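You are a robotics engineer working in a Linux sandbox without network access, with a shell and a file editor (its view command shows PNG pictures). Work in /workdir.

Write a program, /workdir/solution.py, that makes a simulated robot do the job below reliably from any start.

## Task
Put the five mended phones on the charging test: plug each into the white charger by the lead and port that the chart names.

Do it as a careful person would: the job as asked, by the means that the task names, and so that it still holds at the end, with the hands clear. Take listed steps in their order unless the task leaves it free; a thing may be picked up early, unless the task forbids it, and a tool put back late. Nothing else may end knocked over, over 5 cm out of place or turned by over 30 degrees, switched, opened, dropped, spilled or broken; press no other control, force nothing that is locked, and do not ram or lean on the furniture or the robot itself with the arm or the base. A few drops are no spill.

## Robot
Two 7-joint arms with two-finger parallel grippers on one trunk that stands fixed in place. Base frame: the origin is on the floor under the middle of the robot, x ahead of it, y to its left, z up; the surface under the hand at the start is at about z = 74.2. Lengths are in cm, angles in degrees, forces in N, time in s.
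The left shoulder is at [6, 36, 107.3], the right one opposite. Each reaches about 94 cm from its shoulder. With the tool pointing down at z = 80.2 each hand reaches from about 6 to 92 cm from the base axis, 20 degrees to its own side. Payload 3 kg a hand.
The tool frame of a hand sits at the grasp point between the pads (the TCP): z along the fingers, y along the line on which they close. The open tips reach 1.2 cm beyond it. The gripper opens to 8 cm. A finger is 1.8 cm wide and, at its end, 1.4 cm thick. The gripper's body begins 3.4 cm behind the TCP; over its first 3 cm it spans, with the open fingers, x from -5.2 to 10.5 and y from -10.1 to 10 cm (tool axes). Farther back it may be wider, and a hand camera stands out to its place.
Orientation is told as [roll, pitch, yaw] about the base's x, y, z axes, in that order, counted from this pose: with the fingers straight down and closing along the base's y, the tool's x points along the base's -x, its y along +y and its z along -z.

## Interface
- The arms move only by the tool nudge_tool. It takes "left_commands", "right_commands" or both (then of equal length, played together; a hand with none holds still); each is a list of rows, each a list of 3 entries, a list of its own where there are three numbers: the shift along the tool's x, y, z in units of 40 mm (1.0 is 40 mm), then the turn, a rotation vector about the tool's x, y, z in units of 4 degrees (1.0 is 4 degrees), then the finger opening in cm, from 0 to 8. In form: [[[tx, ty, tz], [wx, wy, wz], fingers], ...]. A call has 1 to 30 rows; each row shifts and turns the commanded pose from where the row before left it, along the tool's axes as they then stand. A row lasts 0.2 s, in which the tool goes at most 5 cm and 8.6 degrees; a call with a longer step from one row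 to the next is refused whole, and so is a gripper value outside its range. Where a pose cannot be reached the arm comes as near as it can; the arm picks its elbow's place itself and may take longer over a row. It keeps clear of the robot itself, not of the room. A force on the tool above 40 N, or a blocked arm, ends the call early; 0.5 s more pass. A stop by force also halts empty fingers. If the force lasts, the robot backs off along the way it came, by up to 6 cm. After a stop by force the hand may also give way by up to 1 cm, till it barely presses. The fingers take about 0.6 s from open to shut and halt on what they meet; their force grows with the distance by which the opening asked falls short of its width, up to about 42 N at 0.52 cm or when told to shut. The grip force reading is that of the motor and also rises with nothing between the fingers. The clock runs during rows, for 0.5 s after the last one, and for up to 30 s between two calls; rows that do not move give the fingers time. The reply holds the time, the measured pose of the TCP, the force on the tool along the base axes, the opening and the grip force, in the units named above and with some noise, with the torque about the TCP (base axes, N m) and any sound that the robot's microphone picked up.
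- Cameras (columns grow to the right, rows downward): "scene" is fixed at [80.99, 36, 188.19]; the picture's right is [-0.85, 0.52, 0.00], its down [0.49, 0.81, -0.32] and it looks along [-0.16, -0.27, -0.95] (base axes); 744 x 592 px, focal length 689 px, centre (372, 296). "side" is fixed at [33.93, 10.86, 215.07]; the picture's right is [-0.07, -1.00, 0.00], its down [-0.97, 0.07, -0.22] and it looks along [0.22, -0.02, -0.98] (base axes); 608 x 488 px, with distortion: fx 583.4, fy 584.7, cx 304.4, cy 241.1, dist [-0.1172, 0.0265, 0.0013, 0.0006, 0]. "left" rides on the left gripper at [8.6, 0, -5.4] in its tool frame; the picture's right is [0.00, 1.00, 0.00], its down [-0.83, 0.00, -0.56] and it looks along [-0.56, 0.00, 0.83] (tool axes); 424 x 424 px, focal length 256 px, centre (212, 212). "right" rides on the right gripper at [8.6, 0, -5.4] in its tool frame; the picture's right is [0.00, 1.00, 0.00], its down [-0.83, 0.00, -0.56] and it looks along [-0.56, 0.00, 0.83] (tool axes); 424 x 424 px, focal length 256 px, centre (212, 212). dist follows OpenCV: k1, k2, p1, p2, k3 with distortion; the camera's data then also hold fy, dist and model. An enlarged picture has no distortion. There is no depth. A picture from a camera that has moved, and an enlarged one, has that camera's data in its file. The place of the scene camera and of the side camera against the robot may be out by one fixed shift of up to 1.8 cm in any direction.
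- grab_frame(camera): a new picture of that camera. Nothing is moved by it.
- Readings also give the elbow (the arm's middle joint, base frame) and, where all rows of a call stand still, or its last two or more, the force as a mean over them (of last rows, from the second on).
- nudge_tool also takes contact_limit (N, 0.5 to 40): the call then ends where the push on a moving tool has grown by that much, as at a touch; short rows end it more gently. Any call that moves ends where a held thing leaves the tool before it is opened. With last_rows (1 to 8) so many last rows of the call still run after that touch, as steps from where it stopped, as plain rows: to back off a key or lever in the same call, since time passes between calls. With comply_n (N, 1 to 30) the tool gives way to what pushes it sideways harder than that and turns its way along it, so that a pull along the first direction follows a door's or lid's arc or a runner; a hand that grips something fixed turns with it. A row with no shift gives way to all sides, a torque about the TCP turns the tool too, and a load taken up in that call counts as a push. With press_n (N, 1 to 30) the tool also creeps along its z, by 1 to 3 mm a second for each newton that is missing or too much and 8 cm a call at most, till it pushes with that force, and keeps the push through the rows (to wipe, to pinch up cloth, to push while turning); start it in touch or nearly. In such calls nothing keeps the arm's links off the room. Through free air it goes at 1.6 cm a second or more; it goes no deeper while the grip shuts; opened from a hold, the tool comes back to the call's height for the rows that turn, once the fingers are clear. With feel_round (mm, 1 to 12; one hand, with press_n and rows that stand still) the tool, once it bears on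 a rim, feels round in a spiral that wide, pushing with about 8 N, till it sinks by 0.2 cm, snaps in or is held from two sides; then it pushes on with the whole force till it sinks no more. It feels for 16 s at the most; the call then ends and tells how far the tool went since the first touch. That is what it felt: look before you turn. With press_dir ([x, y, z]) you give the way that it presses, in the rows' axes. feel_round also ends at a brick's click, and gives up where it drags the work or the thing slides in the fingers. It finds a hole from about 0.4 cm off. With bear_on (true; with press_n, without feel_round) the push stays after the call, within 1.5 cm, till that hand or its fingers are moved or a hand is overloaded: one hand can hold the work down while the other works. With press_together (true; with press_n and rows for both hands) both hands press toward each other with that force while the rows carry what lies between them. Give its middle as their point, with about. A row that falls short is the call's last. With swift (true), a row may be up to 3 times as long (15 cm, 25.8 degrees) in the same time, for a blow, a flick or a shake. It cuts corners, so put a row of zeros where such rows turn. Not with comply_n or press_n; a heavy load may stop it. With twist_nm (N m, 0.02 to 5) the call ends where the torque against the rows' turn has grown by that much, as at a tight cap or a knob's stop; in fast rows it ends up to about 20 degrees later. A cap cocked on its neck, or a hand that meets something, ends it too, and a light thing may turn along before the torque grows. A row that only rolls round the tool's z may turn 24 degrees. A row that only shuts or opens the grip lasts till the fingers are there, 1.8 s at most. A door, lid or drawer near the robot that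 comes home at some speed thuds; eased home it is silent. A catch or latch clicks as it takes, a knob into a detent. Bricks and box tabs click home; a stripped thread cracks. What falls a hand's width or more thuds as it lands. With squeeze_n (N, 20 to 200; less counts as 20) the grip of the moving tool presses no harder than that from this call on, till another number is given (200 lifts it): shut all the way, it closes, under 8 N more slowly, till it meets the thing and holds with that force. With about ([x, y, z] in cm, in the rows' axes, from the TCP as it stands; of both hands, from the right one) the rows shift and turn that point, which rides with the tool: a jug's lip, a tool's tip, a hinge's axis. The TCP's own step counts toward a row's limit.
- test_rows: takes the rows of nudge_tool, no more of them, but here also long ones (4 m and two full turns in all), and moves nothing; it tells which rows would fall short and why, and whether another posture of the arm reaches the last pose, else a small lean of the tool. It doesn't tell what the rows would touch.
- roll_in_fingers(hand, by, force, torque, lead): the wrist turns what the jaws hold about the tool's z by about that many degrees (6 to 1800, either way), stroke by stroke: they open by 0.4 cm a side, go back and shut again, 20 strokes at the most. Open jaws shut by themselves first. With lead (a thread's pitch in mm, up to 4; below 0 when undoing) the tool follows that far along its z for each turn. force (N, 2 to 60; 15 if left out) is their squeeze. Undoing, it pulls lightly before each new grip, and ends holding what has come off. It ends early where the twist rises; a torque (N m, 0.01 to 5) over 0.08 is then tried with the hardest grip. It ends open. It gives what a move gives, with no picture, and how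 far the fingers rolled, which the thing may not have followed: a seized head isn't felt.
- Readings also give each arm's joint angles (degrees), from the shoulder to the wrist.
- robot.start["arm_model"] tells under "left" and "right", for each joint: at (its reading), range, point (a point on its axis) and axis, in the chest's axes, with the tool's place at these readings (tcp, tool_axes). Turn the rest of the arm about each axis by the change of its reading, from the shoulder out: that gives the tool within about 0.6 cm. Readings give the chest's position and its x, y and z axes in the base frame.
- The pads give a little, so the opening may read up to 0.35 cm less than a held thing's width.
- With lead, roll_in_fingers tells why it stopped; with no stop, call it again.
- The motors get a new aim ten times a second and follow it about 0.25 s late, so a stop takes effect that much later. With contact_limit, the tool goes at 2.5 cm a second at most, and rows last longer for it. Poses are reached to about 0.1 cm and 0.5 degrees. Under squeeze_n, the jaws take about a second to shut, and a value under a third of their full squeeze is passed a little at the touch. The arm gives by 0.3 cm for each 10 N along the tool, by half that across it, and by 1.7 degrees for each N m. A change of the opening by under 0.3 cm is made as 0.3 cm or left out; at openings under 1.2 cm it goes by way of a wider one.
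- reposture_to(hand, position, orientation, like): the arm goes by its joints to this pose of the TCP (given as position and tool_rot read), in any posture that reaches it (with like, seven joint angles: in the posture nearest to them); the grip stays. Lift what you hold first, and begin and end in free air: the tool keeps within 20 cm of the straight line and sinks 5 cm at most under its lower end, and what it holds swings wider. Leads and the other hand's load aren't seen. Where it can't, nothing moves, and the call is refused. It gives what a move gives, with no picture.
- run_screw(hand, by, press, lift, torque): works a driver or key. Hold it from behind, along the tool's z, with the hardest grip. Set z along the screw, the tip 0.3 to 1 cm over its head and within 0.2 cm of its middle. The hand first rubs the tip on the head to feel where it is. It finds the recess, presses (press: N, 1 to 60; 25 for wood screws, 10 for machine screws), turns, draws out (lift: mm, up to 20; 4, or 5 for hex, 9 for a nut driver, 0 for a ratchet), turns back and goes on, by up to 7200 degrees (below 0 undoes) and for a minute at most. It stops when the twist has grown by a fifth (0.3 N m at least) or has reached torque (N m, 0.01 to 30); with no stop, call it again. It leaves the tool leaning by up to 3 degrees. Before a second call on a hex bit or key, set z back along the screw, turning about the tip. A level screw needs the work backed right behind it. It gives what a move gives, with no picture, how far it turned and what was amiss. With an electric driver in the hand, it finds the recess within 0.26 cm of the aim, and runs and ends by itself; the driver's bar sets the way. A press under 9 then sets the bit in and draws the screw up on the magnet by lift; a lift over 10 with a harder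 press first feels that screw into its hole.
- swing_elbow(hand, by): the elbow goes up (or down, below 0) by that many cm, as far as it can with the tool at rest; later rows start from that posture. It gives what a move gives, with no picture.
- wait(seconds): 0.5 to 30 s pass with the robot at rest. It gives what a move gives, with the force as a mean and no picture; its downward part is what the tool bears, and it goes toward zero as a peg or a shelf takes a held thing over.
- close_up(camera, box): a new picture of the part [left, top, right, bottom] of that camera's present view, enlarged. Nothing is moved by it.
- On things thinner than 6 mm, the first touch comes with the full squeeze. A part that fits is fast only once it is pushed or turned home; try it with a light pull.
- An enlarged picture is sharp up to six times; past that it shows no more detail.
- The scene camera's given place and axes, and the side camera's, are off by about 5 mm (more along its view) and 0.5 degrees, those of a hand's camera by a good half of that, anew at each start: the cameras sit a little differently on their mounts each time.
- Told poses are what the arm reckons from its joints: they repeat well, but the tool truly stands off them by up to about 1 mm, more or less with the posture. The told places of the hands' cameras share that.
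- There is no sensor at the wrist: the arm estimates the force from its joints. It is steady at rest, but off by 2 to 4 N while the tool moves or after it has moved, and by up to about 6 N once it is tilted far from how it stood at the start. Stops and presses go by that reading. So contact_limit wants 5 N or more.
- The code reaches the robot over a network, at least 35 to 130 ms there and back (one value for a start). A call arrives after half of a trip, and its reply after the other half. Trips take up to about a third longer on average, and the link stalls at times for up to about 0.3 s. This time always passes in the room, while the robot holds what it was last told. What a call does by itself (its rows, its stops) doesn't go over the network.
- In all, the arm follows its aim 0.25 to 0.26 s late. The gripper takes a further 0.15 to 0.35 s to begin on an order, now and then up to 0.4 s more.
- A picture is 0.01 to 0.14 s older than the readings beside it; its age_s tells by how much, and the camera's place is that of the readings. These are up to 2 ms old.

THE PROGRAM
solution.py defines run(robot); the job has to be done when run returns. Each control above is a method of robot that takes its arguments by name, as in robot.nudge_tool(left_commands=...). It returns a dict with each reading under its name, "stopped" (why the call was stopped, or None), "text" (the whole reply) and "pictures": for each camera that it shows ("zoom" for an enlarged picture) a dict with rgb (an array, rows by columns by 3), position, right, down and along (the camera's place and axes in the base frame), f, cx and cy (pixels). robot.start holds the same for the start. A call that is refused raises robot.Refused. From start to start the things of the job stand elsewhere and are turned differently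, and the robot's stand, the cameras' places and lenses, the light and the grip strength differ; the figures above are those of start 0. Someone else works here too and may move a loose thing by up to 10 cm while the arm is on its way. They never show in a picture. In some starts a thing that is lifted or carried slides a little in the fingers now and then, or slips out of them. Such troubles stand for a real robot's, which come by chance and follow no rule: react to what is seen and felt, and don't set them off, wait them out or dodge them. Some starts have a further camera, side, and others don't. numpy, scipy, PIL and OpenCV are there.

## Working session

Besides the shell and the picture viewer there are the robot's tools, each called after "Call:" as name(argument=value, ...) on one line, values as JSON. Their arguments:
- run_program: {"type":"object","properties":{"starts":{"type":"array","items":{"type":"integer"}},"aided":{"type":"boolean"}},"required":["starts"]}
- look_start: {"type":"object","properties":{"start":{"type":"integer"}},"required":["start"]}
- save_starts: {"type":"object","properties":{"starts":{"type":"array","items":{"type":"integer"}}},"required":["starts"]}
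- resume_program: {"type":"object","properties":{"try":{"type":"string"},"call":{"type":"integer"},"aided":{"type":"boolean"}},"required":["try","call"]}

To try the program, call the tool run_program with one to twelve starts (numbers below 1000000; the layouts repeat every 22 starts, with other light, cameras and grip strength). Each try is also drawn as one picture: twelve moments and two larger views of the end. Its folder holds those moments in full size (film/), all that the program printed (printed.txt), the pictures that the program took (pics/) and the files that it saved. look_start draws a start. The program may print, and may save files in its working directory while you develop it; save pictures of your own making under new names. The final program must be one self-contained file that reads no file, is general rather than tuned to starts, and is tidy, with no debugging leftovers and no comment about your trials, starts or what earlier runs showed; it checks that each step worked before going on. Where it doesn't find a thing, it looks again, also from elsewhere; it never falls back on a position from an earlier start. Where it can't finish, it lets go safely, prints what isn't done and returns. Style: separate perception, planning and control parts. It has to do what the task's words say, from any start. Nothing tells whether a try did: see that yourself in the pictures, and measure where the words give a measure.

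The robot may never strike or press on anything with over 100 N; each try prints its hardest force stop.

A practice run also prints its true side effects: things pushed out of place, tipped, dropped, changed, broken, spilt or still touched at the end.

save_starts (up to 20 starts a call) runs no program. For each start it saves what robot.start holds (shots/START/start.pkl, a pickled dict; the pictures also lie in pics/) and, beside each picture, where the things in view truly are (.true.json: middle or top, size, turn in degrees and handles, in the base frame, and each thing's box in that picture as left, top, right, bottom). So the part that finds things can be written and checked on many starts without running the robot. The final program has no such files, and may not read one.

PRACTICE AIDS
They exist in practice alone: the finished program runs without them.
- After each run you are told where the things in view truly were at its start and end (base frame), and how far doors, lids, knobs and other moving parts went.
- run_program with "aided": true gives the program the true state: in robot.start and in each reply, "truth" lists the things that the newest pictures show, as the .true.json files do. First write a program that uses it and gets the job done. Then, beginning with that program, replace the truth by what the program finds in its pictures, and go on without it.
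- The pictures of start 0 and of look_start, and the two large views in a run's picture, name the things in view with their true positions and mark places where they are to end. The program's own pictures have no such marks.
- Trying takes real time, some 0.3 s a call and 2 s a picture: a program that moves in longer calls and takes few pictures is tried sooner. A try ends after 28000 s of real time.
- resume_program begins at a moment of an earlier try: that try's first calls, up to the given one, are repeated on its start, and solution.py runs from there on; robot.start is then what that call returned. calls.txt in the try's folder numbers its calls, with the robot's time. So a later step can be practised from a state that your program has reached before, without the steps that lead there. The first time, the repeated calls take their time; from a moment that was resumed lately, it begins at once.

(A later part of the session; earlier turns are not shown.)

```bash
cd /workdir && cat src/g_control.py
```

```text
# =========================================================================== control

class Arms:
    """Moves the hands; one works while the other rests.

    Each move ends a little off its aim, by chance. scatter is the part of the last miss that is
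    put down to this, and that the next move therefore does not make up for.
    """

    def __init__(self, robot):
        self.robot, self.state = robot, robot.start
        self.reach = Reach(robot.start)
        self.fingers = {hand: 8.0 for hand in HANDS}
        self.hand = HANDS[0]
        self.heard = set()
        self.scatter = np.zeros(3)

    def reading(self, name):
        return self.state[f"{self.hand}_{name}"]

    def pose(self):
        pitch, roll, yaw = Rotation.from_euler("xyz", self.reading("tool_rot"), True).as_euler("yxz", True)
        return Pose(np.array(self.reading("position"), float), pitch, yaw, roll)

    def still(self, count):
        return [[[0, 0, 0], [0, 0, 0], self.fingers[self.hand]]] * count

    def rows(self, targets, stride):
        """Rows that lead from the present pose through the targets, a stride at a time."""
        start = self.pose().shifted(-self.scatter)
        path = [start, *self.reach.path(self.hand, [start, *targets], stride)]
        rows = []
        for before, after in zip(path, path[1:]):
            shift = (after.position - before.position) @ before.axes
            turn = Rotation.from_matrix(before.axes.T @ after.axes).as_rotvec(degrees=True)
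            rows.append([(shift / 4).tolist(), (turn / 4).tolist(), self.fingers[self.hand]])
        return rows

    def play(self, rows, **options):
        """Play rows on the working hand; gives why they were stopped, or None."""
        self.scatter = np.zeros(3)
        for first in range(0, len(rows), 30):
            self.state = self.robot.nudge_tool(**{f"{self.hand}_commands": rows[first:first + 30]}, **options)
            self.heard.update(*(re.findall(r"\w+", line) for line in re.findall("heard:.*", self.state["text"])))
            if self.state["stopped"]:
                return self.state["stopped"]
        return None

    def reposture(self, target, onward):
        """Go to a pose by the joints, in the best posture for what follows; gives whether that could be done."""
        posture = self.reach.best_posture(self.hand, self.reading("joint angles"), [target, *onward])
        turn = Rotation.from_euler("yxz", [target.pitch, target.roll, target.yaw], True).as_euler("xyz", True)
        try:
            self.state = self.robot.reposture_to(hand=self.hand, position=target.position.tolist(),
                                                 orientation=turn.tolist(), like=posture.tolist())
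        except self.robot.Refused:
            return False
        self.scatter = np.zeros(3)
        return True

    def foresee(self, targets):
        """The postures that the arm would pass on its way through the targets."""
        return self.reach.trail(self.hand, self.reading("joint angles"), [self.pose(), *targets])

    def meets_wall(self, targets):
        trail = self.foresee(targets)
        return self.reach.wall_room(self.hand, trail)[0] < min(self.reach.wall_room(self.hand, trail[:1])[0] - 0.3, 0)

    def go(self, *targets, stride=4.0, **options):
        if self.meets_wall(targets) and self.pose().position[2] > CLEAR_Z - 5:
            self.reposture(self.pose(), targets)
        if self.meets_wall(targets):
            raise Trouble("the elbow would meet the wall")
        stopped = self.play(self.rows(targets, stride) + self.still(1), **options)
        if stopped:
            raise Trouble(f"a move was stopped: {stopped}")
        miss = self.pose().position - targets[-1].position
        if np.linalg.norm(miss) > 0.7 or abs(wrap(self.pose().yaw - targets[-1].yaw)) > 4:
            raise Trouble("the hand fell short of a pose")
        self.scatter = np.clip(0.65 * miss, -0.06, 0.06)

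    def ease_to(self, target, stride, force):
        """Go toward a pose, but not against more than that force; gives whether nothing stopped it."""
        return not self.play(self.rows([target], stride) + self.still(1), contact_limit=force)

    def travel(self, target, onward=()):
        """Go to a pose above everything on the table, in a posture that suits the poses to follow."""
        way = [pose.at(max(pose.position[2], TRAVEL_Z)) for pose in (self.pose(), target)]
        if self.is_resting() or self.reach.strain(self.hand, self.foresee([*way, target, *onward]))[0] > 0:
            self.swing_to(target.at(max(target.position[2], CLEAR_Z)), [target, *onward])
            way = []
        self.go(*way, target)

    def swing_to(self, target, onward=()):
        """Go to a high pose by the joints if the arm can."""
        if self.pose().position[2] < CLEAR_Z - 0.5:
            self.go(self.pose().at(CLEAR_Z))
        if not self.reposture(target, onward):
            self.go(target)

    def is_resting(self):
        return np.linalg.norm(self.pose().position - REST[self.hand].position) < 1

    def rest(self):
        if not self.is_resting():
            self.swing_to(REST[self.hand])

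    def use(self, hand):
        if hand != self.hand:
            self.rest()
            self.hand = hand

    def grip(self, opening):
        """Open or shut the fingers at rest; gives the opening that they come to."""
        self.fingers[self.hand] = opening
        self.play(self.still(4))
        return self.reading("opening")

    def sink(self, target):
        """Go gently down to a pose; gives how far above it the hand was held up."""
        for _ in range(3):
            before = self.pose().position[2]
            if self.ease_to(target, 0.09, 7) or not target.position[2] + 0.1 < self.pose().position[2] < before - 0.08:
                break
        return self.pose().position[2] - target.position[2]

    def push(self, target, force):
        """Go slowly toward a pose till that force is met, and ease off; gives how far short it stays."""
        stride = max(np.linalg.norm(target.position - self.pose().position) / 28, 0.06)
        if self.ease_to(target, stride, force):
            strain = (self.pose().position - target.position) @ self.pose().axes
            self.play([[(strain / 4).tolist(), [0, 0, 0], self.fingers[self.hand]], *self.still(1)])
        return (target.position - self.pose().position)[:2] @ heading_vector(target.yaw)


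class Eyes:
    """Takes pictures with the working hand's camera, corrected for its mount and its colour cast."""

    def __init__(self, arms):
        self.arms, self.robot = arms, arms.robot
        self.lenses = {hand: View.of(arms.robot.start["pictures"][hand]) for hand in HANDS}
        self.places = {hand: CAMERA_PLACE for hand in HANDS}
        self.whites = {hand: np.ones(3) for hand in HANDS}

    def take(self, box=None):
        hand = self.arms.hand
        if box is None:
            view = View.of(self.robot.grab_frame(camera=hand)["pictures"][hand])
        else:
            view = View.of(self.robot.close_up(camera=hand, box=[int(edge) for edge in box])["pictures"]["zoom"])
        position = self.arms.pose().position + self.places[hand] @ CAMERA_AXES.T @ view.axes
        return replace(view, rgb=(view.rgb / self.whites[hand]).astype(np.float32), position=position)

    def calibrate(self, opening):
        hand, size = self.arms.hand, len(self.lenses[self.arms.hand].rgb)
        self.whites[hand] = self.whites[hand] * white_of(self.take().rgb)
        self.places[hand] = find_camera_place(self.take(np.array([1, 2, 3, 4]) * size / 4), opening)

    def detailed(self, parts):
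        """The whole view, put together from parts by parts enlarged pictures."""
        whole = self.take()
        side = -(-len(whole.rgb) // parts)
        starts = np.round(np.linspace(0, len(whole.rgb) - side, parts))
        return View.joined(whole, [self.take([x, y, x + side, y + side]) for y, x in grid(starts, starts)])

    def close(self, point, radius):
        """An enlarged picture of what lies within a radius of a point."""
        pose, lens = self.arms.pose(), self.lenses[self.arms.hand]
        local = (point - pose.position) @ pose.axes
        middle = in_tool_frame(lens, self.places[self.arms.hand]).pixels(local)
        half = int(np.clip(radius * lens.focal / np.linalg.norm(local - CAMERA_PLACE), 36, 200))
        x, y = np.clip(middle, half, len(lens.rgb) - half).astype(int)
        return self.take([x - half, y - half, x + half, y + half])

    def held(self, kind):
        """An enlarged picture of the plug between the fingers, in the tool's frame."""
        ahead, up = hold_of(kind)
        view = self.close(self.arms.pose().moved(ahead, up=up).position, 1.9)
        return in_tool_frame(view, self.places[self.arms.hand])


def first_that_works(attempt, options):
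    """The result of the first option that gives no trouble."""
    trouble = Trouble("there is no way to try")
    for option in options:
        try:
            return attempt(option)
        except Trouble as error:
            trouble = error
    raise trouble


class Job:
    """The whole job, step by step."""

    ROUNDS = 60
    SNAG = 8.0
    LOOSE = 0.3
    AIMS = (((0, 0), (0, 0.14), (-0.13, -0.07), (0.13, -0.07)),
            ((0, 0), (0, -0.14), (-0.13, 0.07), (0.13, 0.07)),
            ((0, 0), (-0.2, 0), (0.2, 0), (0, 0.24)))

    def __init__(self, robot):
        self.arms = Arms(robot)
        self.eyes = Eyes(self.arms)
        self.reach = self.arms.reach
        self.planner = Planner(self.reach)
        self.station, self.leads = None, []
        self.trail = []
        self.port_missed = False

    # Looking round

    def look_from(self, pose, parts, fingers):
        self.arms.use(self.reach.best_hand(pose, self.arms.hand))
        self.arms.swing_to(pose)
        self.arms.grip(fingers)
        return self.eyes.detailed(parts)

    def over_station(self, out, aside, height, pitch):
        return Pose(lift(self.station.place(out, aside), MAT_Z + height), pitch, self.station.heading)

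    def calibrate(self, hand):
        def attempt(option):
            opening, pitch = option
            self.arms.travel(replace(READY[hand], pitch=pitch))
            self.eyes.calibrate(self.arms.grip(opening))

        self.arms.use(hand)
        first_that_works(attempt, [(3.6, 10.0), (2.4, 25.0), (3.0, -10.0)])

    def find_phones(self):
        places = [(52, 6, 112), (45, 0, 112), (58, 12, 110), (50, -10, 114), (50, 22, 114), (38, 6, 116)]
        poses = [Pose(np.array(place, float), -5.0, 0.0) for place in places]
        return first_that_works(lambda pose: find_station(self.look_from(pose, 2, 8.0)), poses)

    def read_orders(self):
        def attempt(places):
            near, far = (self.over_station(*place) for place in places)
            glyphs, sockets = find_charger_numbers(self.look_from(near, 2, 8.0), self.station)
            return match_chart(read_chart(self.look_from(far, 2, 8.0)), self.station, glyphs, sockets)

        charger = [(12, 0, 22, 0), (15, 4, 26, 0), (10, -4, 20, -5)]
        chart = [(15, 0, 30, -35), (13, 6, 30, -38), (13, -6, 30, -38), (20, 0, 34, -32)]
        return first_that_works(attempt, zip(charger * 4, chart * 3))

    def next_step(self, kind):
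        """Look the table over, from elsewhere too while a plug is missing, and choose a step."""
        options = []
        for out, aside in ((19.5, 0), (21, 17), (21, -17), (33, 0)):
            view = self.look_from(self.over_station(out, aside, 37, 22), 3, 0.0)
            scene = Scene(view, self.station, self.leads)
            step = self.planner.choose(scene, self.station, self.leads, kind, self.arms.hand)
            missing = sum(kind not in lead.plugged and (lead, kind) not in scene.plugs for lead in self.leads)
            if step and not missing:
                return step
            options.append(step and step.dearer(30 * missing))
        return cheapest(options)

    # Taking and laying down

    def aim(self, step):
        """Look closely at what is to be grasped, and give the pose that grasps it."""
        hovers = [replace(step.grasp.moved(2, up=10), pitch=0.0), step.grasp.moved(up=10)]
        hover = next((pose for pose in hovers if self.reach.margin(step.hand, pose) > 1), hovers[-1])
        self.arms.travel(hover, step.course(self.station))
        tinted = Tinted(self.eyes.close(lift(step.xy, MAT_Z + 0.4), 4.5), step.lead.colour)
        if step.by_cord:
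            xy, heading, score = fit_cord(tinted, step.xy, step.heading)
        else:
            plug = fit_loose_plug(tinted, step.kind, step.xy, step.heading)
            xy, heading, score = plug.xy, plug.heading, plug.score
        if score < 0.4:
            raise Trouble("the lead is not where it was seen")
        return step.grip.pose(xy, heading)

    def take(self, step):
        arms = self.arms
        arms.use(step.hand)
        arms.fingers[step.hand] = CORD_OPENING if step.by_cord else step.kind.width + 0.8
        grasp = grounded(self.station, self.aim(step), arms.fingers[step.hand])
        arms.go(grasp.at(TRAVEL_Z - 1), grasp.moved(up=3))
        arms.go(grasp.moved(up=0.9), stride=0.7, contact_limit=10)
        if arms.sink(grasp.moved(up=0.03 if step.by_cord else 0.07)) > 0.17:
            raise Trouble("something lies under the fingers")
        arms.grip(0.0)

    def is_on_edge(self, step):
        return not step.by_cord and -0.25 < self.arms.reading("opening") - step.kind.height < 0.15

    def check_hold(self, step):
        """A plug that is only to be laid elsewhere may be held by its flat sides too."""
        least, most = (step.kind.height if step.goal else step.kind.width) - 0.3, step.kind.width + 0.1
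        if step.by_cord:
            least, most = 0.05, CORD_THICKNESS - 0.02
        if not least < self.arms.reading("opening") < most:
            raise Trouble(f"the fingers do not hold the lead properly: {self.arms.reading('opening')} cm")

    def carry(self, step, pose):
        """Take what is held to a pose, minding for snags."""
        self.arms.go(pose, stride=0.9, contact_limit=self.SNAG)
        self.check_hold(step)

    def haul(self, step):
        """Lift what was taken and bring it along the step's route, remembering the way back."""
        self.check_hold(step)
        self.trail = [self.arms.pose()]
        for pose in step.route(self.trail[0], self.station):
            self.carry(step, pose)
            self.trail.append(pose)

    def lay_down(self, pose):
        self.arms.ease_to(pose.moved(up=0.6), 0.5, self.SNAG)
        self.arms.ease_to(pose.moved(up=0.12), 0.12, self.SNAG)
        self.release(0.9, widest_opening(self.station, self.leads, pose))

    def release(self, rise, wide=4.4):
        """Open a little, rise clear, and open wide so that no cord stays on top of a pad."""
        arms, self.trail = self.arms, []
        arms.grip(max(arms.reading("opening") + 0.75, CORD_OPENING))
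        up, right = rise * heading_vector(arms.pose().roll)
        arms.ease_to(arms.pose().moved(0, -right, up), 1.0, 15)
        arms.grip(wide)

    # Plugging in

    def find_port(self, step):
        """See the port from beside it and from the stage before it, and the plug on the way there."""
        kind, heading = step.kind, self.station.heading
        near = step.lead.port(kind, self.station)
        inward = -1 if self.station.local(near)[1] > 0 else 1

        def stage(port):
            return seated_grasp(kind, port, heading).moved(-STAGE)

        def attempt(side):
            self.carry(step, stage(near).moved(*side))
            beside, port = self.eyes.close(near, 3.0), near
            self.carry(step, stage(near).moved(-2, up=3))
            from_above = self.eyes.held(kind)
            for _ in range(2):
                self.carry(step, stage(port))
                before, (port, score) = port, fit_port([self.eyes.close(port, 2.2), beside], kind, near, heading)
                if abs(self.station.local(port)[1] - self.station.local(before)[1]) < 0.2:
                    break
            self.port_missed = score < 0.6
            if self.port_missed:
                raise Trouble("the port does not show")
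            return port, [from_above, self.eyes.held(kind)]

        return first_that_works(attempt, [(2, 6.5 * inward, 4), (2, 3.5 * inward, 7), (0, -6 * inward, 4)])

    def find_hold(self, kind, views, least_fit):
        """How the plug sits in the fingers; None if it can't be made out or is too far askew."""
        level, (ahead, up) = tool_axes(GRASP_PITCH, 0.0), hold_of(kind)
        middle, (pitch, roll), score = fit_held_plug(views, kind, np.array([ahead, 0, up]) @ level, level)
        usable = score > least_fit and -16 < pitch < 20 and abs(roll) < 22
        return Hold(kind, middle, GRASP_PITCH + pitch, roll) if usable else None

    def measure(self, step, least_fit):
        """See the port and the held plug; gives the port and the pose that seats the plug."""
        port, views = self.find_port(step)
        hold = self.find_hold(step.kind, views, least_fit)
        if hold is None:
            raise Trouble("the plug sits badly in the fingers")
        return port, hold.pointing(port, self.station.heading).moved(step.kind.metal, up=0.03)

    def sight(self, kind, port):
        """The place of a port as it shows from just before it, over the held plug; None if it is hidden."""
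        seen, score = fit_port([self.eyes.close(port, 2.0)], kind, port, self.station.heading)
        return seen if score > 0.6 and np.linalg.norm(seen - port) < 0.45 else None

    def seat(self, kind, seated, aims):
        """Push the plug straight at the port, and at places just round it; gives whether it got in."""
        arms, overrun = self.arms, 1.2
        arms.heard.discard("snap")
        for left, up in aims:
            aim = seated.moved(0, left, up)
            arms.go(aim.moved(-kind.metal - 0.5), stride=0.5)
            depth = kind.metal + overrun - arms.push(aim.moved(overrun), kind.push)
            if "snap" not in arms.heard and 0.15 < depth < 0.33:
                depth += 1.5 - arms.push(arms.pose().moved(1.5), kind.push + 3)
            if "snap" in arms.heard or depth >= 0.33:
                return True
            arms.go(arms.pose().moved(-max(depth, 0) - 0.5), stride=0.3)
        return False

    def straighten(self, kind):
        """Turn the hand about the tip of a plug that is in the mouth of its port, till the plug lies level."""
        hold = self.find_hold(kind, [self.eyes.held(kind)], 0.75)
        if hold:
            start, heading = self.arms.pose(), self.station.heading
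            self.arms.ease_to(hold.pointing(hold.tip(start), heading), 0.1, 12)

    def drive_home(self, force):
        """Push a plug that is in its port on, till it goes no farther."""
        for _ in range(4):
            if self.arms.push(self.arms.pose().moved(1.5), force) > 1.4:
                return

    def sticks(self, kind, port):
        """Whether a plug that has not snapped is in its port: its phone then follows it, and is pushed back."""
        self.arms.go(self.arms.pose().moved(-STANDOFF), stride=0.3)
        hidden = self.sight(kind, port) is None
        if hidden:
            self.drive_home(kind.push)
        return hidden

    def insert(self, step, aims, least_fit):
        """One go at the port; gives the port's place if the plug is in it."""
        arms, kind = self.arms, step.kind
        port, seated = self.measure(step, least_fit)
        near = seated.moved(-STANDOFF)
        arms.go(arms.pose().moved(up=1.0), near.moved(up=1.0), near, stride=1.0)
        seen = self.sight(kind, port)
        if seen is not None:
            port, seated = seen, seated.shifted(seen - port)
        if self.seat(kind, seated, aims):
            if "snap" not in arms.heard:
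                self.straighten(kind)
            self.drive_home(kind.push)
            if kind is SMALL and self.station.local(port)[0] > 0.4:
                port = lift(self.station.place(-0.2, self.station.local(port)[1]), port[2])
                self.station.phones[step.lead.phone].front = port[:2]
            if "snap" in arms.heard or self.sticks(kind, port):
                return port
        self.check_hold(step)
        arms.go(near, near.moved(-2.0, up=2), stride=0.5)
        return None

    def plug_in(self, step):
        for aims, least_fit in zip(self.AIMS, (0.3, 0.88, 0.88)):
            port = self.insert(step, aims, least_fit)
            if port is not None:
                step.lead.plugged[step.kind] = port
                self.release(3.0)
                if "snap" not in self.arms.heard:
                    self.check_plug(step.lead, step.kind, -np.inf)
                return
        raise Trouble("the plug does not go in")

    def push_home(self, lead, plug):
        """Grasp a plug that stands out of its port and push it the rest of the way."""
        arms, kind = self.arms, plug.kind
        grasp = plug_grasp(kind, lift(plug.xy, lead.plugged[kind][2]), self.station.heading)
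        arms.use(self.reach.best_hand(grasp, arms.hand))
        arms.fingers[arms.hand] = kind.width + 0.65
        arms.travel(grasp.moved(up=3))
        arms.go(grasp, stride=0.4, contact_limit=8)
        if abs(arms.grip(0.0) - kind.width) < 0.3:
            self.straighten(kind)
            self.drive_home(kind.push + 3)
        else:
            del lead.plugged[kind]
        self.release(3.0)

    def inspect(self, lead, kind):
        """The plug at a port and how far it stands out, seen from the side; or None."""
        port, heading = lead.plugged[kind], self.station.heading
        middle = port - lift(heading_vector(heading), 0) * kind.length / 2
        hand = self.reach.best_hand(seated_grasp(kind, port, heading), self.arms.hand)
        side = -1 if hand == "left" else 1
        self.arms.use(hand)
        self.arms.fingers[hand] = 4.0
        for turn, pitch, ahead in ((90, -5, 2), (60, -15, 2), (30, -15, 1), (0, -15, 0), (0, -15, -3)):
            pose = Pose(middle, pitch, heading + side * turn).moved(ahead, up=11)
            if self.reach.margin(hand, pose) > 1:
                self.arms.travel(pose)
                seen = find_gap(self.eyes.close(middle, 5.0), self.station, lead, kind)
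                if seen:
                    return seen
        return None

    def check_plug(self, lead, kind, allowed):
        """Look at a plug in its port, and push it home if it stands out too far; gives whether all was well."""
        seen = self.inspect(lead, kind)
        if seen is None:
            del lead.plugged[kind]
        elif seen[1] > allowed:
            self.push_home(lead, seen[0])
        return seen is not None and seen[1] <= allowed

    def check_plugs(self, kind):
        leads = [lead for lead in self.leads if kind in lead.plugged]
        leads.sort(key=lambda lead: -self.station.local(lead.plugged[kind])[1])
        return all([self.check_plug(lead, kind, self.LOOSE) for lead in leads])

    # The order of the work

    def carry_out(self, step):
        try:
            self.take(step)
            if self.is_on_edge(step):
                step = self.planner.unkinking(step) or step
            self.haul(step)
            if step.goal:
                self.lay_down(step.goal)
            else:
                self.plug_in(step)
        except Trouble:
            slipped = bool(self.trail) and self.arms.reading("opening") < 0.05
            self.planner.note(step, badly_placed=not slipped)
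            raise
        self.planner.note(step, badly_placed=False)

    def let_go(self):
        """Take whatever is still held back the way it came, put it down, and lift the hand."""
        arms = self.arms
        if self.trail and arms.reading("opening") > 0.05:
            place = self.trail[0]
            for pose in reversed(self.trail[1:]):
                if not any(arms.ease_to(pose, 0.9, self.SNAG) for _ in range(2)):
                    place = arms.pose().at(place.position[2])
                    break
            arms.ease_to(place.moved(up=1.0), 0.7, self.SNAG)
            self.lay_down(place)
        elif self.trail or arms.pose().position[2] < TRAVEL_Z - 1:
            self.release(0.9)
        if arms.pose().position[2] < TRAVEL_Z:
            arms.play(arms.rows([arms.pose().at(TRAVEL_Z)], 1.0))

    def loose_ends(self):
        return [(lead, kind) for kind in KINDS for lead in self.leads if kind not in lead.plugged]

    def work(self):
        """Gives whether all ten plugs were seen to be home at the end."""
        for hand in HANDS:
            self.calibrate(hand)
        self.station = self.find_phones()
        self.reach.wall = self.station.place(0.0, LEFT_WALL)[1]
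        self.leads = self.read_orders()
        charger_checked, idle = False, 0
        for _ in range(self.ROUNDS):
            loose = self.loose_ends()
            try:
                if "pop" in self.arms.heard:
                    self.arms.heard.remove("pop")
                    for kind in KINDS:
                        self.check_plugs(kind)
                    continue
                if self.port_missed:
                    self.port_missed = False
                    self.station.phones = self.find_phones().phones
                if not loose:
                    if self.check_plugs(SMALL) and self.check_plugs(LARGE):
                        return True
                    continue
                step = self.next_step(loose[0][1])
                idle = 0 if step else idle + 1
                if step and step.kind is SMALL and not step.goal and not charger_checked:
                    charger_checked = True
                    if not self.check_plugs(LARGE):
                        continue
                if step:
                    self.carry_out(step)
                elif idle == 2:
                    break
            except Trouble as trouble:
                print(f"Trying again: {trouble}")
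                self.let_go()
        return False


def run(robot):
    job = Job(robot)
    try:
        done = job.work()
    except (Trouble, robot.Refused) as trouble:
        print(f"Stopped: {trouble}")
        done = False
        job.let_go()
    try:
        job.arms.rest()
    except Trouble as trouble:
        print(f"The hand did not get to its rest: {trouble}")
    if done:
        print("All five phones are plugged in as the chart says.")
    for lead, kind in job.loose_ends():
        print(f"Not done: the {kind.name} plug of the lead for phone {lead.phone + 1} from the left.")
    if not done and not job.loose_ends():
        print("Not done: the plugs were not all seen to be home.")
```

```bash
cd /workdir && cat src/b_view.py src/c_station.py
```

```text
# ======================================================================== perception

def sample(image, pixels):
    """The image's values at (column, row) pairs."""
    flat = np.asarray(pixels, np.float32).reshape(-1, 2)
    padded = np.pad(flat, ((0, -len(flat) % 512), (0, 0))).reshape(-1, 512, 2)
    values = cv2.remap(image, padded, None, cv2.INTER_LINEAR, borderMode=cv2.BORDER_REPLICATE)
    values = values.reshape((-1,) + image.shape[2:])[:len(flat)]
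    return values.reshape(np.shape(pixels)[:-1] + image.shape[2:])


def blur(image, sigma):
    return cv2.GaussianBlur(image, (0, 0), sigma)


def disc(diameter):
    size = int(round(diameter)) | 1
    return cv2.getStructuringElement(cv2.MORPH_ELLIPSE, (size, size))


def stroke(length, heading):
    half = int(length / 2)
    mask = np.zeros((2 * half + 1,) * 2, np.uint8)
    mask[tuple(half + np.round(np.outer(heading_vector(heading), span(half, 1))).astype(int))] = 1
    return mask


def blobs(mask, least):
    """The (column, row) pairs of each connected part with at least that many pixels."""
    count, labels, stats, _ = cv2.connectedComponentsWithStats(mask.astype(np.uint8))
    found = []
    for label in range(1, count):
        left, top, width, height, area = stats[label]
        if area >= least:
            rows, columns = np.nonzero(labels[top:top + height, left:left + width] == label)
            found.append(np.column_stack([columns + left, rows + top]))
    return found


def chroma(rgb):
    """Colour as a complex number: its angle is the hue and its size the saturation."""
    red, green, blue = np.moveaxis(np.asarray(rgb), -1, 0)
    return (red - (green + blue) / 2 + 0.866j * (green - blue)) / (np.max(rgb, axis=-1) + 0.06)


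def log_grey(rgb):
    return np.log(np.mean(rgb, axis=-1) + 0.04).astype(np.float32)


def white_of(rgb):
    """The colour cast of a picture, from its bright and nearly grey parts."""
    pixels = rgb[::3, ::3].reshape(-1, 3)
    pixels = pixels[(np.abs(chroma(pixels)) < 0.3) & (pixels.max(axis=1) < 0.98)]
    pixels = pixels[pixels.sum(axis=1) >= np.percentile(pixels.sum(axis=1), 80)]
    return np.median(pixels / pixels.mean(axis=1, keepdims=True), axis=0)


@dataclass
class View:
    """A picture with its camera; the rows of axes are right, down and along."""
    rgb: np.ndarray
    position: np.ndarray
    axes: np.ndarray
    focal: float
    centre: np.ndarray

    @classmethod
    def of(cls, picture):
        return cls(np.asarray(picture["rgb"], np.float32) / 255,
                   np.array(picture["position"], float),
                   np.array([picture[key] for key in ("right", "down", "along")], float),
                   float(picture["f"]), np.array([picture["cx"], picture["cy"]]) - 0.5)

    @classmethod
    def joined(cls, whole, tiles):
        """One sharp view from enlarged parts, each brought to the exposure of the whole."""
        zoom = tiles[0].focal / whole.focal
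        size = np.round(np.array(whole.rgb.shape[1::-1]) * zoom).astype(int)
        rgb = cv2.resize(whole.rgb, tuple(size), interpolation=cv2.INTER_CUBIC)
        centre = (whole.centre + 0.5) * zoom - 0.5
        for tile in tiles:
            left, top = np.maximum(np.round(centre - tile.centre).astype(int), 0)
            part = rgb[top:top + tile.rgb.shape[0], left:left + tile.rgb.shape[1]]
            fine = tile.rgb[:part.shape[0], :part.shape[1]]
            ratio = (part[::4, ::4] + 0.01) / (fine[::4, ::4] + 0.01)
            part[:] = fine * np.median(ratio.reshape(-1, 3), axis=0)
        return cls(np.clip(rgb, 0, None), whole.position, whole.axes, tiles[0].focal, centre)

    @cached_property
    def smooth(self):
        return blur(self.rgb, 0.9)

    @cached_property
    def colour(self):
        return chroma(self.smooth).astype(np.complex64)

    def pixels(self, points):
        local = (np.asarray(points, float) - self.position) @ self.axes.T
        return self.centre + self.focal * local[..., :2] / np.maximum(local[..., 2:], 0.1)

    def rays(self, pixels):
        return lift((np.asarray(pixels, float) - self.centre) / self.focal, 1.0) @ self.axes

    def shows(self, points):
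        pixels = self.pixels(points)
        return np.all((pixels >= 0) & (pixels < self.rgb.shape[1::-1]), axis=-1)

    def at_height(self, points, z):
        """Where the lines of sight through those points meet another height."""
        rays = np.asarray(points, float) - self.position
        return self.position + rays * (z - self.position[2]) / rays[..., 2:]


class Plan:
    """A view redrawn from straight above for one height: rows run along x, columns along y."""

    def __init__(self, view, z, low, high, scale):
        self.view, self.z, self.low, self.scale = view, z, np.asarray(low, float), scale
        xs, ys = (np.arange(a, b, 1 / scale) for a, b in zip(low, high))
        self.xy = grid(xs, ys).reshape(len(xs), len(ys), 2)
        points = lift(self.xy, z)
        self.seen = view.shows(points)
        self.rgb = sample(view.rgb, view.pixels(points))

    def pixels(self, xy):
        return ((np.asarray(xy)[..., :2] - self.low) * self.scale)[..., ::-1]

    def places(self, pixels):
        return np.asarray(pixels)[..., ::-1] / self.scale + self.low

    def read(self, image, xy):
        return sample(image, self.pixels(xy))


CAMERA_PLACE = np.array([8.6, 0.0, -5.4])
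CAMERA_AXES = np.array([[0, 1, 0], [-0.8273, 0, -0.5618], [-0.5618, 0, 0.8273]])


def in_tool_frame(view, camera_place):
    """The view of a hand's camera, with places counted in that hand's tool frame."""
    return View(view.rgb, camera_place, CAMERA_AXES, view.focal, view.centre)


def find_camera_place(view, opening):
    """Where a hand's camera truly sits on the tool, from the outline of the black pads."""
    near, far, thickness, top, tip = 0.88, -0.84, 0.934, -0.538, 0.977
    edges = []
    for side in (-1, 1):
        for z in np.linspace(top + 0.2, tip - 0.25, 10):
            edges.append(((near, side * (opening / 2 + thickness), z), (0, side, 0)))
        for y in opening / 2 + np.linspace(0.3, 0.7, 5):
            edges.append(((near, side * y, tip), (0, 0, 1)))
            edges.append(((far, side * y, top), (0, 0, -1)))
    points, outward = np.array(edges).transpose(1, 0, 2)
    view = in_tool_frame(view, CAMERA_PLACE)
    grey = blur(log_grey(view.rgb), 1.0)

    def contrast(shifts, gap):
        moved = points - (shifts @ CAMERA_AXES)[:, None]
        outside = sample(grey, view.pixels(moved + gap * outward))
        return np.tanh(1.5 * (outside - sample(grey, view.pixels(moved - gap * outward)))).mean(axis=1)

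    rough, score = climb(lambda s: contrast(s, 0.06), np.zeros(3), [[(0.8, 0.05), (0.8, 0.05), (1.4, 0.1)]])
    shift, _ = climb(lambda s: contrast(s, 0.02), rough, [[(0.08, 0.01), (0.08, 0.01), (0.2, 0.02)]])
    if score < 0.55:
        raise Trouble("the finger pads do not show clearly")
    return CAMERA_PLACE + shift @ CAMERA_AXES


@dataclass
class Phone:
    """The middle of a phone's front end, and the phone's colour."""
    front: np.ndarray
    colour: np.ndarray


@dataclass
class Station:
    """The rack of phones with the charger before it; its heading points into the ports."""
    origin: np.ndarray
    heading: float
    phones: list

    def local(self, xy):
        """Base places as (out, aside): how far before the phones, and how far to the left."""
        offset = np.asarray(xy, float)[..., :2] - self.origin
        return np.stack([-offset @ heading_vector(self.heading),
                         offset @ heading_vector(self.heading + 90)], axis=-1)

    def place(self, out, aside):
        return (self.origin - np.multiply.outer(out, heading_vector(self.heading))
                + np.multiply.outer(aside, heading_vector(self.heading + 90)))

    def gaps(self, boxes, points):
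        """How far each point keeps beside each box (far, near, right, left, top); below 0 over it."""
        out, aside = np.moveaxis(self.local(points), -1, 0)[..., None]
        far, near, right, left, _ = np.reshape(boxes, (-1, 5)).T
        return np.maximum.reduce([far - out, out - near, right - aside, aside - left])


def evenly_in_line(points, tolerance):
    """Whether points, taken in their order, stand in a straight and evenly spaced row."""
    index = np.arange(len(points))
    step, first = np.polyfit(index, points, 1)
    return np.abs(first + index[:, None] * step - points).max() < tolerance


def find_phone_front(view, colour, near, heading):
    """The middle of a phone's front end, from where its colour begins; None if it does not."""
    along = span(3.5, 0.02)
    strip = placed(grid(along, np.array([-2.2, -1.9, -1.6, -1.3, 1.3, 1.6, 1.9, 2.2])), near, heading)
    seen = chroma(sample(view.smooth, view.pixels(lift(strip, PHONE_TOP - PHONE_THICKNESS + 0.1))))
    alike = (np.abs(seen - chroma(colour)) < 0.55 * abs(chroma(colour))).reshape(len(along), -1)
    rise = np.cumsum(0.5 - alike.mean(axis=1))
    edge = np.argmax(rise)
    if rise[edge] < 8 or rise[edge] - rise[-1] < 8:
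        return None
    return near + along[edge] * heading_vector(heading)


def find_station(view):
    """Find the row of phones by their coloured backs."""
    plan = Plan(view, PHONE_TOP, view.position[:2] + (-5, -45), view.position[:2] + (65, 45), 8)
    rgb = blur(plan.rgb, 0.8)
    colour = chroma(rgb)
    change = sum(np.abs(slope) for slope in np.gradient(colour))
    backs = plan.seen & (np.abs(colour) > 0.22) & (rgb.max(axis=-1) > 0.2 * np.percentile(rgb, 95))
    cores = cv2.morphologyEx((backs & (change < 0.07)).astype(np.uint8), cv2.MORPH_OPEN, disc(15))
    cores = cv2.morphologyEx(cores, cv2.MORPH_CLOSE, np.ones((37, 1), np.uint8))
    phones = []
    for blob in blobs(cores, 15 * plan.scale ** 2):
        xy = plan.places(blob)
        length, width = np.percentile(xy, 99, axis=0) - np.percentile(xy, 1, axis=0)
        if not (4.5 < width < 7.8 and length < 16):
            continue
        painted = blob[backs[blob[:, 1], blob[:, 0]]]
        tint = np.median(rgb[painted[:, 1], painted[:, 0]], axis=0)
        middle = np.median(xy[:, 1])
        front = find_phone_front(view, tint, np.array([xy[:, 0].min(), middle]), 0.0)
        if front is not None:
            phones.append(Phone(front, tint))
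    for first in phones:
        row = [phone for phone in phones if abs(phone.front[0] - first.front[0]) < 5
               and -0.1 < first.front[1] - phone.front[1] < 34]
        row.sort(key=lambda phone: -phone.front[1])
        fronts = np.array([phone.front for phone in row])
        if len(row) == LEADS and evenly_in_line(fronts[:, 1:], 1.0):
            slopes = [(a[0] - b[0]) / (a[1] - b[1]) for a, b in combinations(fronts, 2)]
            slope, middle = np.median(slopes), fronts[:, 1].mean()
            origin = [np.median(fronts[:, 0] - slope * (fronts[:, 1] - middle)), middle]
            return Station(np.array(origin), -np.degrees(np.arctan(slope)), row)
    raise Trouble("the five phones are not in view")


def ink_of(grey, size):
    """How much darker each pixel is than the paper to its left and right, from 0 to 1."""
    paper = cv2.morphologyEx(grey, cv2.MORPH_CLOSE, np.ones((1, size), np.uint8))
    return 1 - grey / np.maximum(paper, 1e-3), paper


def glyph(blob):
    """An upright printed sign, brought to one size so that signs can be compared."""
    blob = blob - blob.min(axis=0)
    patch = np.zeros(blob.max(axis=0)[::-1] + 1, np.float32)
    patch[blob[:, 1], blob[:, 0]] = 1
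    patch = blur(cv2.resize(patch, (24, 32), interpolation=cv2.INTER_AREA), 1.5)
    return (patch - patch.mean()).ravel() / np.linalg.norm(patch - patch.mean())


def find_charger_numbers(view, station):
    """The numbers on the charger's top: the glyph of each and the place of the port under it."""
    scale, number_to_face = 25, 1.45
    outs, asides = np.arange(0, 10, 1 / scale), np.arange(14, -14, -1 / scale)
    xy = station.place(outs[:, None], asides[None, :])
    grey = blur(sample(view.rgb, view.pixels(lift(xy, CHARGER_TOP))).mean(axis=-1), 1.0)
    ink, paper = ink_of(grey, 2 * scale + 1)
    signs = [blob for blob in blobs((ink > 0.42) & (paper > 0.7 * np.percentile(paper, 92)), 150)
             if 1.2 < np.ptp(blob[:, 1]) / scale < 2.8 and 0.5 < np.ptp(blob[:, 0]) / scale < 2.2]
    signs = sorted(sorted(signs, key=len)[-LEADS:], key=lambda blob: blob[0, 0])
    middles = np.array([(blob.min(axis=0) + blob.max(axis=0)) / 2 / scale for blob in signs])
    if len(signs) < LEADS or not evenly_in_line(middles, 0.4):
        raise Trouble("the numbers on the charger cannot be read")
    step, first = np.polyfit(np.arange(LEADS), middles, 1)
    middles = first + np.arange(LEADS)[:, None] * step
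    ports = station.place(middles[:, 1] + number_to_face, asides[0] - middles[:, 0])
    return [glyph(blob) for blob in signs], lift(ports, LARGE.port_z)


def find_chart_marks(rgb):
    """The coloured marks printed on white: upright ones for phones, lying ones for leads."""
    saturation, grey = np.abs(chroma(rgb)), rgb.mean(axis=-1)
    white = (saturation < 0.16) & (grey > 0.6 * np.percentile(grey, 97))
    coloured = cv2.morphologyEx((saturation > 0.24).astype(np.uint8), cv2.MORPH_OPEN, disc(5))
    upright, lying = [], []
    for blob in blobs(coloured, 80):
        low, high = blob.min(axis=0), blob.max(axis=0)
        width, height = high - low
        rim = cv2.convexHull(blob)[:, 0] - blob.mean(axis=0)
        rim = blob.mean(axis=0) + rim * (1 + 5 / np.linalg.norm(rim, axis=1, keepdims=True))
        if len(blob) < 3000 and sample(white.astype(np.float32), rim).mean() > 0.6:
            if height > 0.9 * width:
                upright.append(blob)
            elif width > 1.8 * height:
                lying.append(blob)
    return upright, lying


def read_chart(view):
    """The rows of the chart, each as (phone's colour, lead's colour, glyph of the port)."""
    rgb = blur(np.ascontiguousarray(view.rgb[::-1, ::-1]), 0.8)
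    upright, lying = find_chart_marks(rgb)
    swatches = np.array(sorted((blob.mean(axis=0) for blob in upright), key=lambda p: p[1]))
    if len(swatches) != LEADS or not evenly_in_line(swatches, 12):
        raise Trouble("the rows of the chart are not in view")
    pitch = np.linalg.norm(swatches[-1] - swatches[0]) / (LEADS - 1)
    found, printed = list(swatches), [(0, row) for row in range(LEADS)]
    for blob in lying:
        across = np.linalg.svd(blob - blob.mean(axis=0), full_matrices=False)[2][1]
        misses = np.abs((blob.mean(axis=0) - swatches) @ across)
        if misses.min() < 0.4 * pitch:
            found.append(blob.mean(axis=0))
            printed.append((1, np.argmin(misses)))
    if len(set(printed)) < 2 * LEADS - 1:
        raise Trouble("the leads on the chart cannot be made out")
    to_picture = cv2.findHomography(np.float32(printed), np.float32(found))[0]

    def cell(columns, rows):
        points = grid(rows, columns)[None, :, ::-1].copy()
        pixels = cv2.perspectiveTransform(points, to_picture)
        return sample(rgb, pixels).reshape(len(rows), len(columns), 3)

    rows = []
    for row in range(LEADS):
        phone, lead = (np.median(cell(x + span(0.02, 0.01), row + span(0.06, 0.03)), axis=(0, 1))
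                       for x in (0, 1))
        ink, _ = ink_of(cell(np.arange(1.55, 2.2, 0.004), row + span(0.7, 0.018)).mean(axis=-1), 55)
        marks = cv2.morphologyEx((ink > 0.45).astype(np.uint8), cv2.MORPH_OPEN, np.ones((4, 2)))
        signs = [blob for blob in blobs(marks, 150) if 0.45 < np.ptp(blob[:, 1]) * 0.018 < 1.0
                 and abs(blob[:, 1].mean() / len(ink) - 0.5) < 0.2 and np.ptp(blob[:, 0]) < 50]
        if not signs:
            raise Trouble("a port's number on the chart cannot be read")
        rows.append((phone, lead, glyph(max(signs, key=lambda blob: blob[:, 0].mean()))))
    return rows
```

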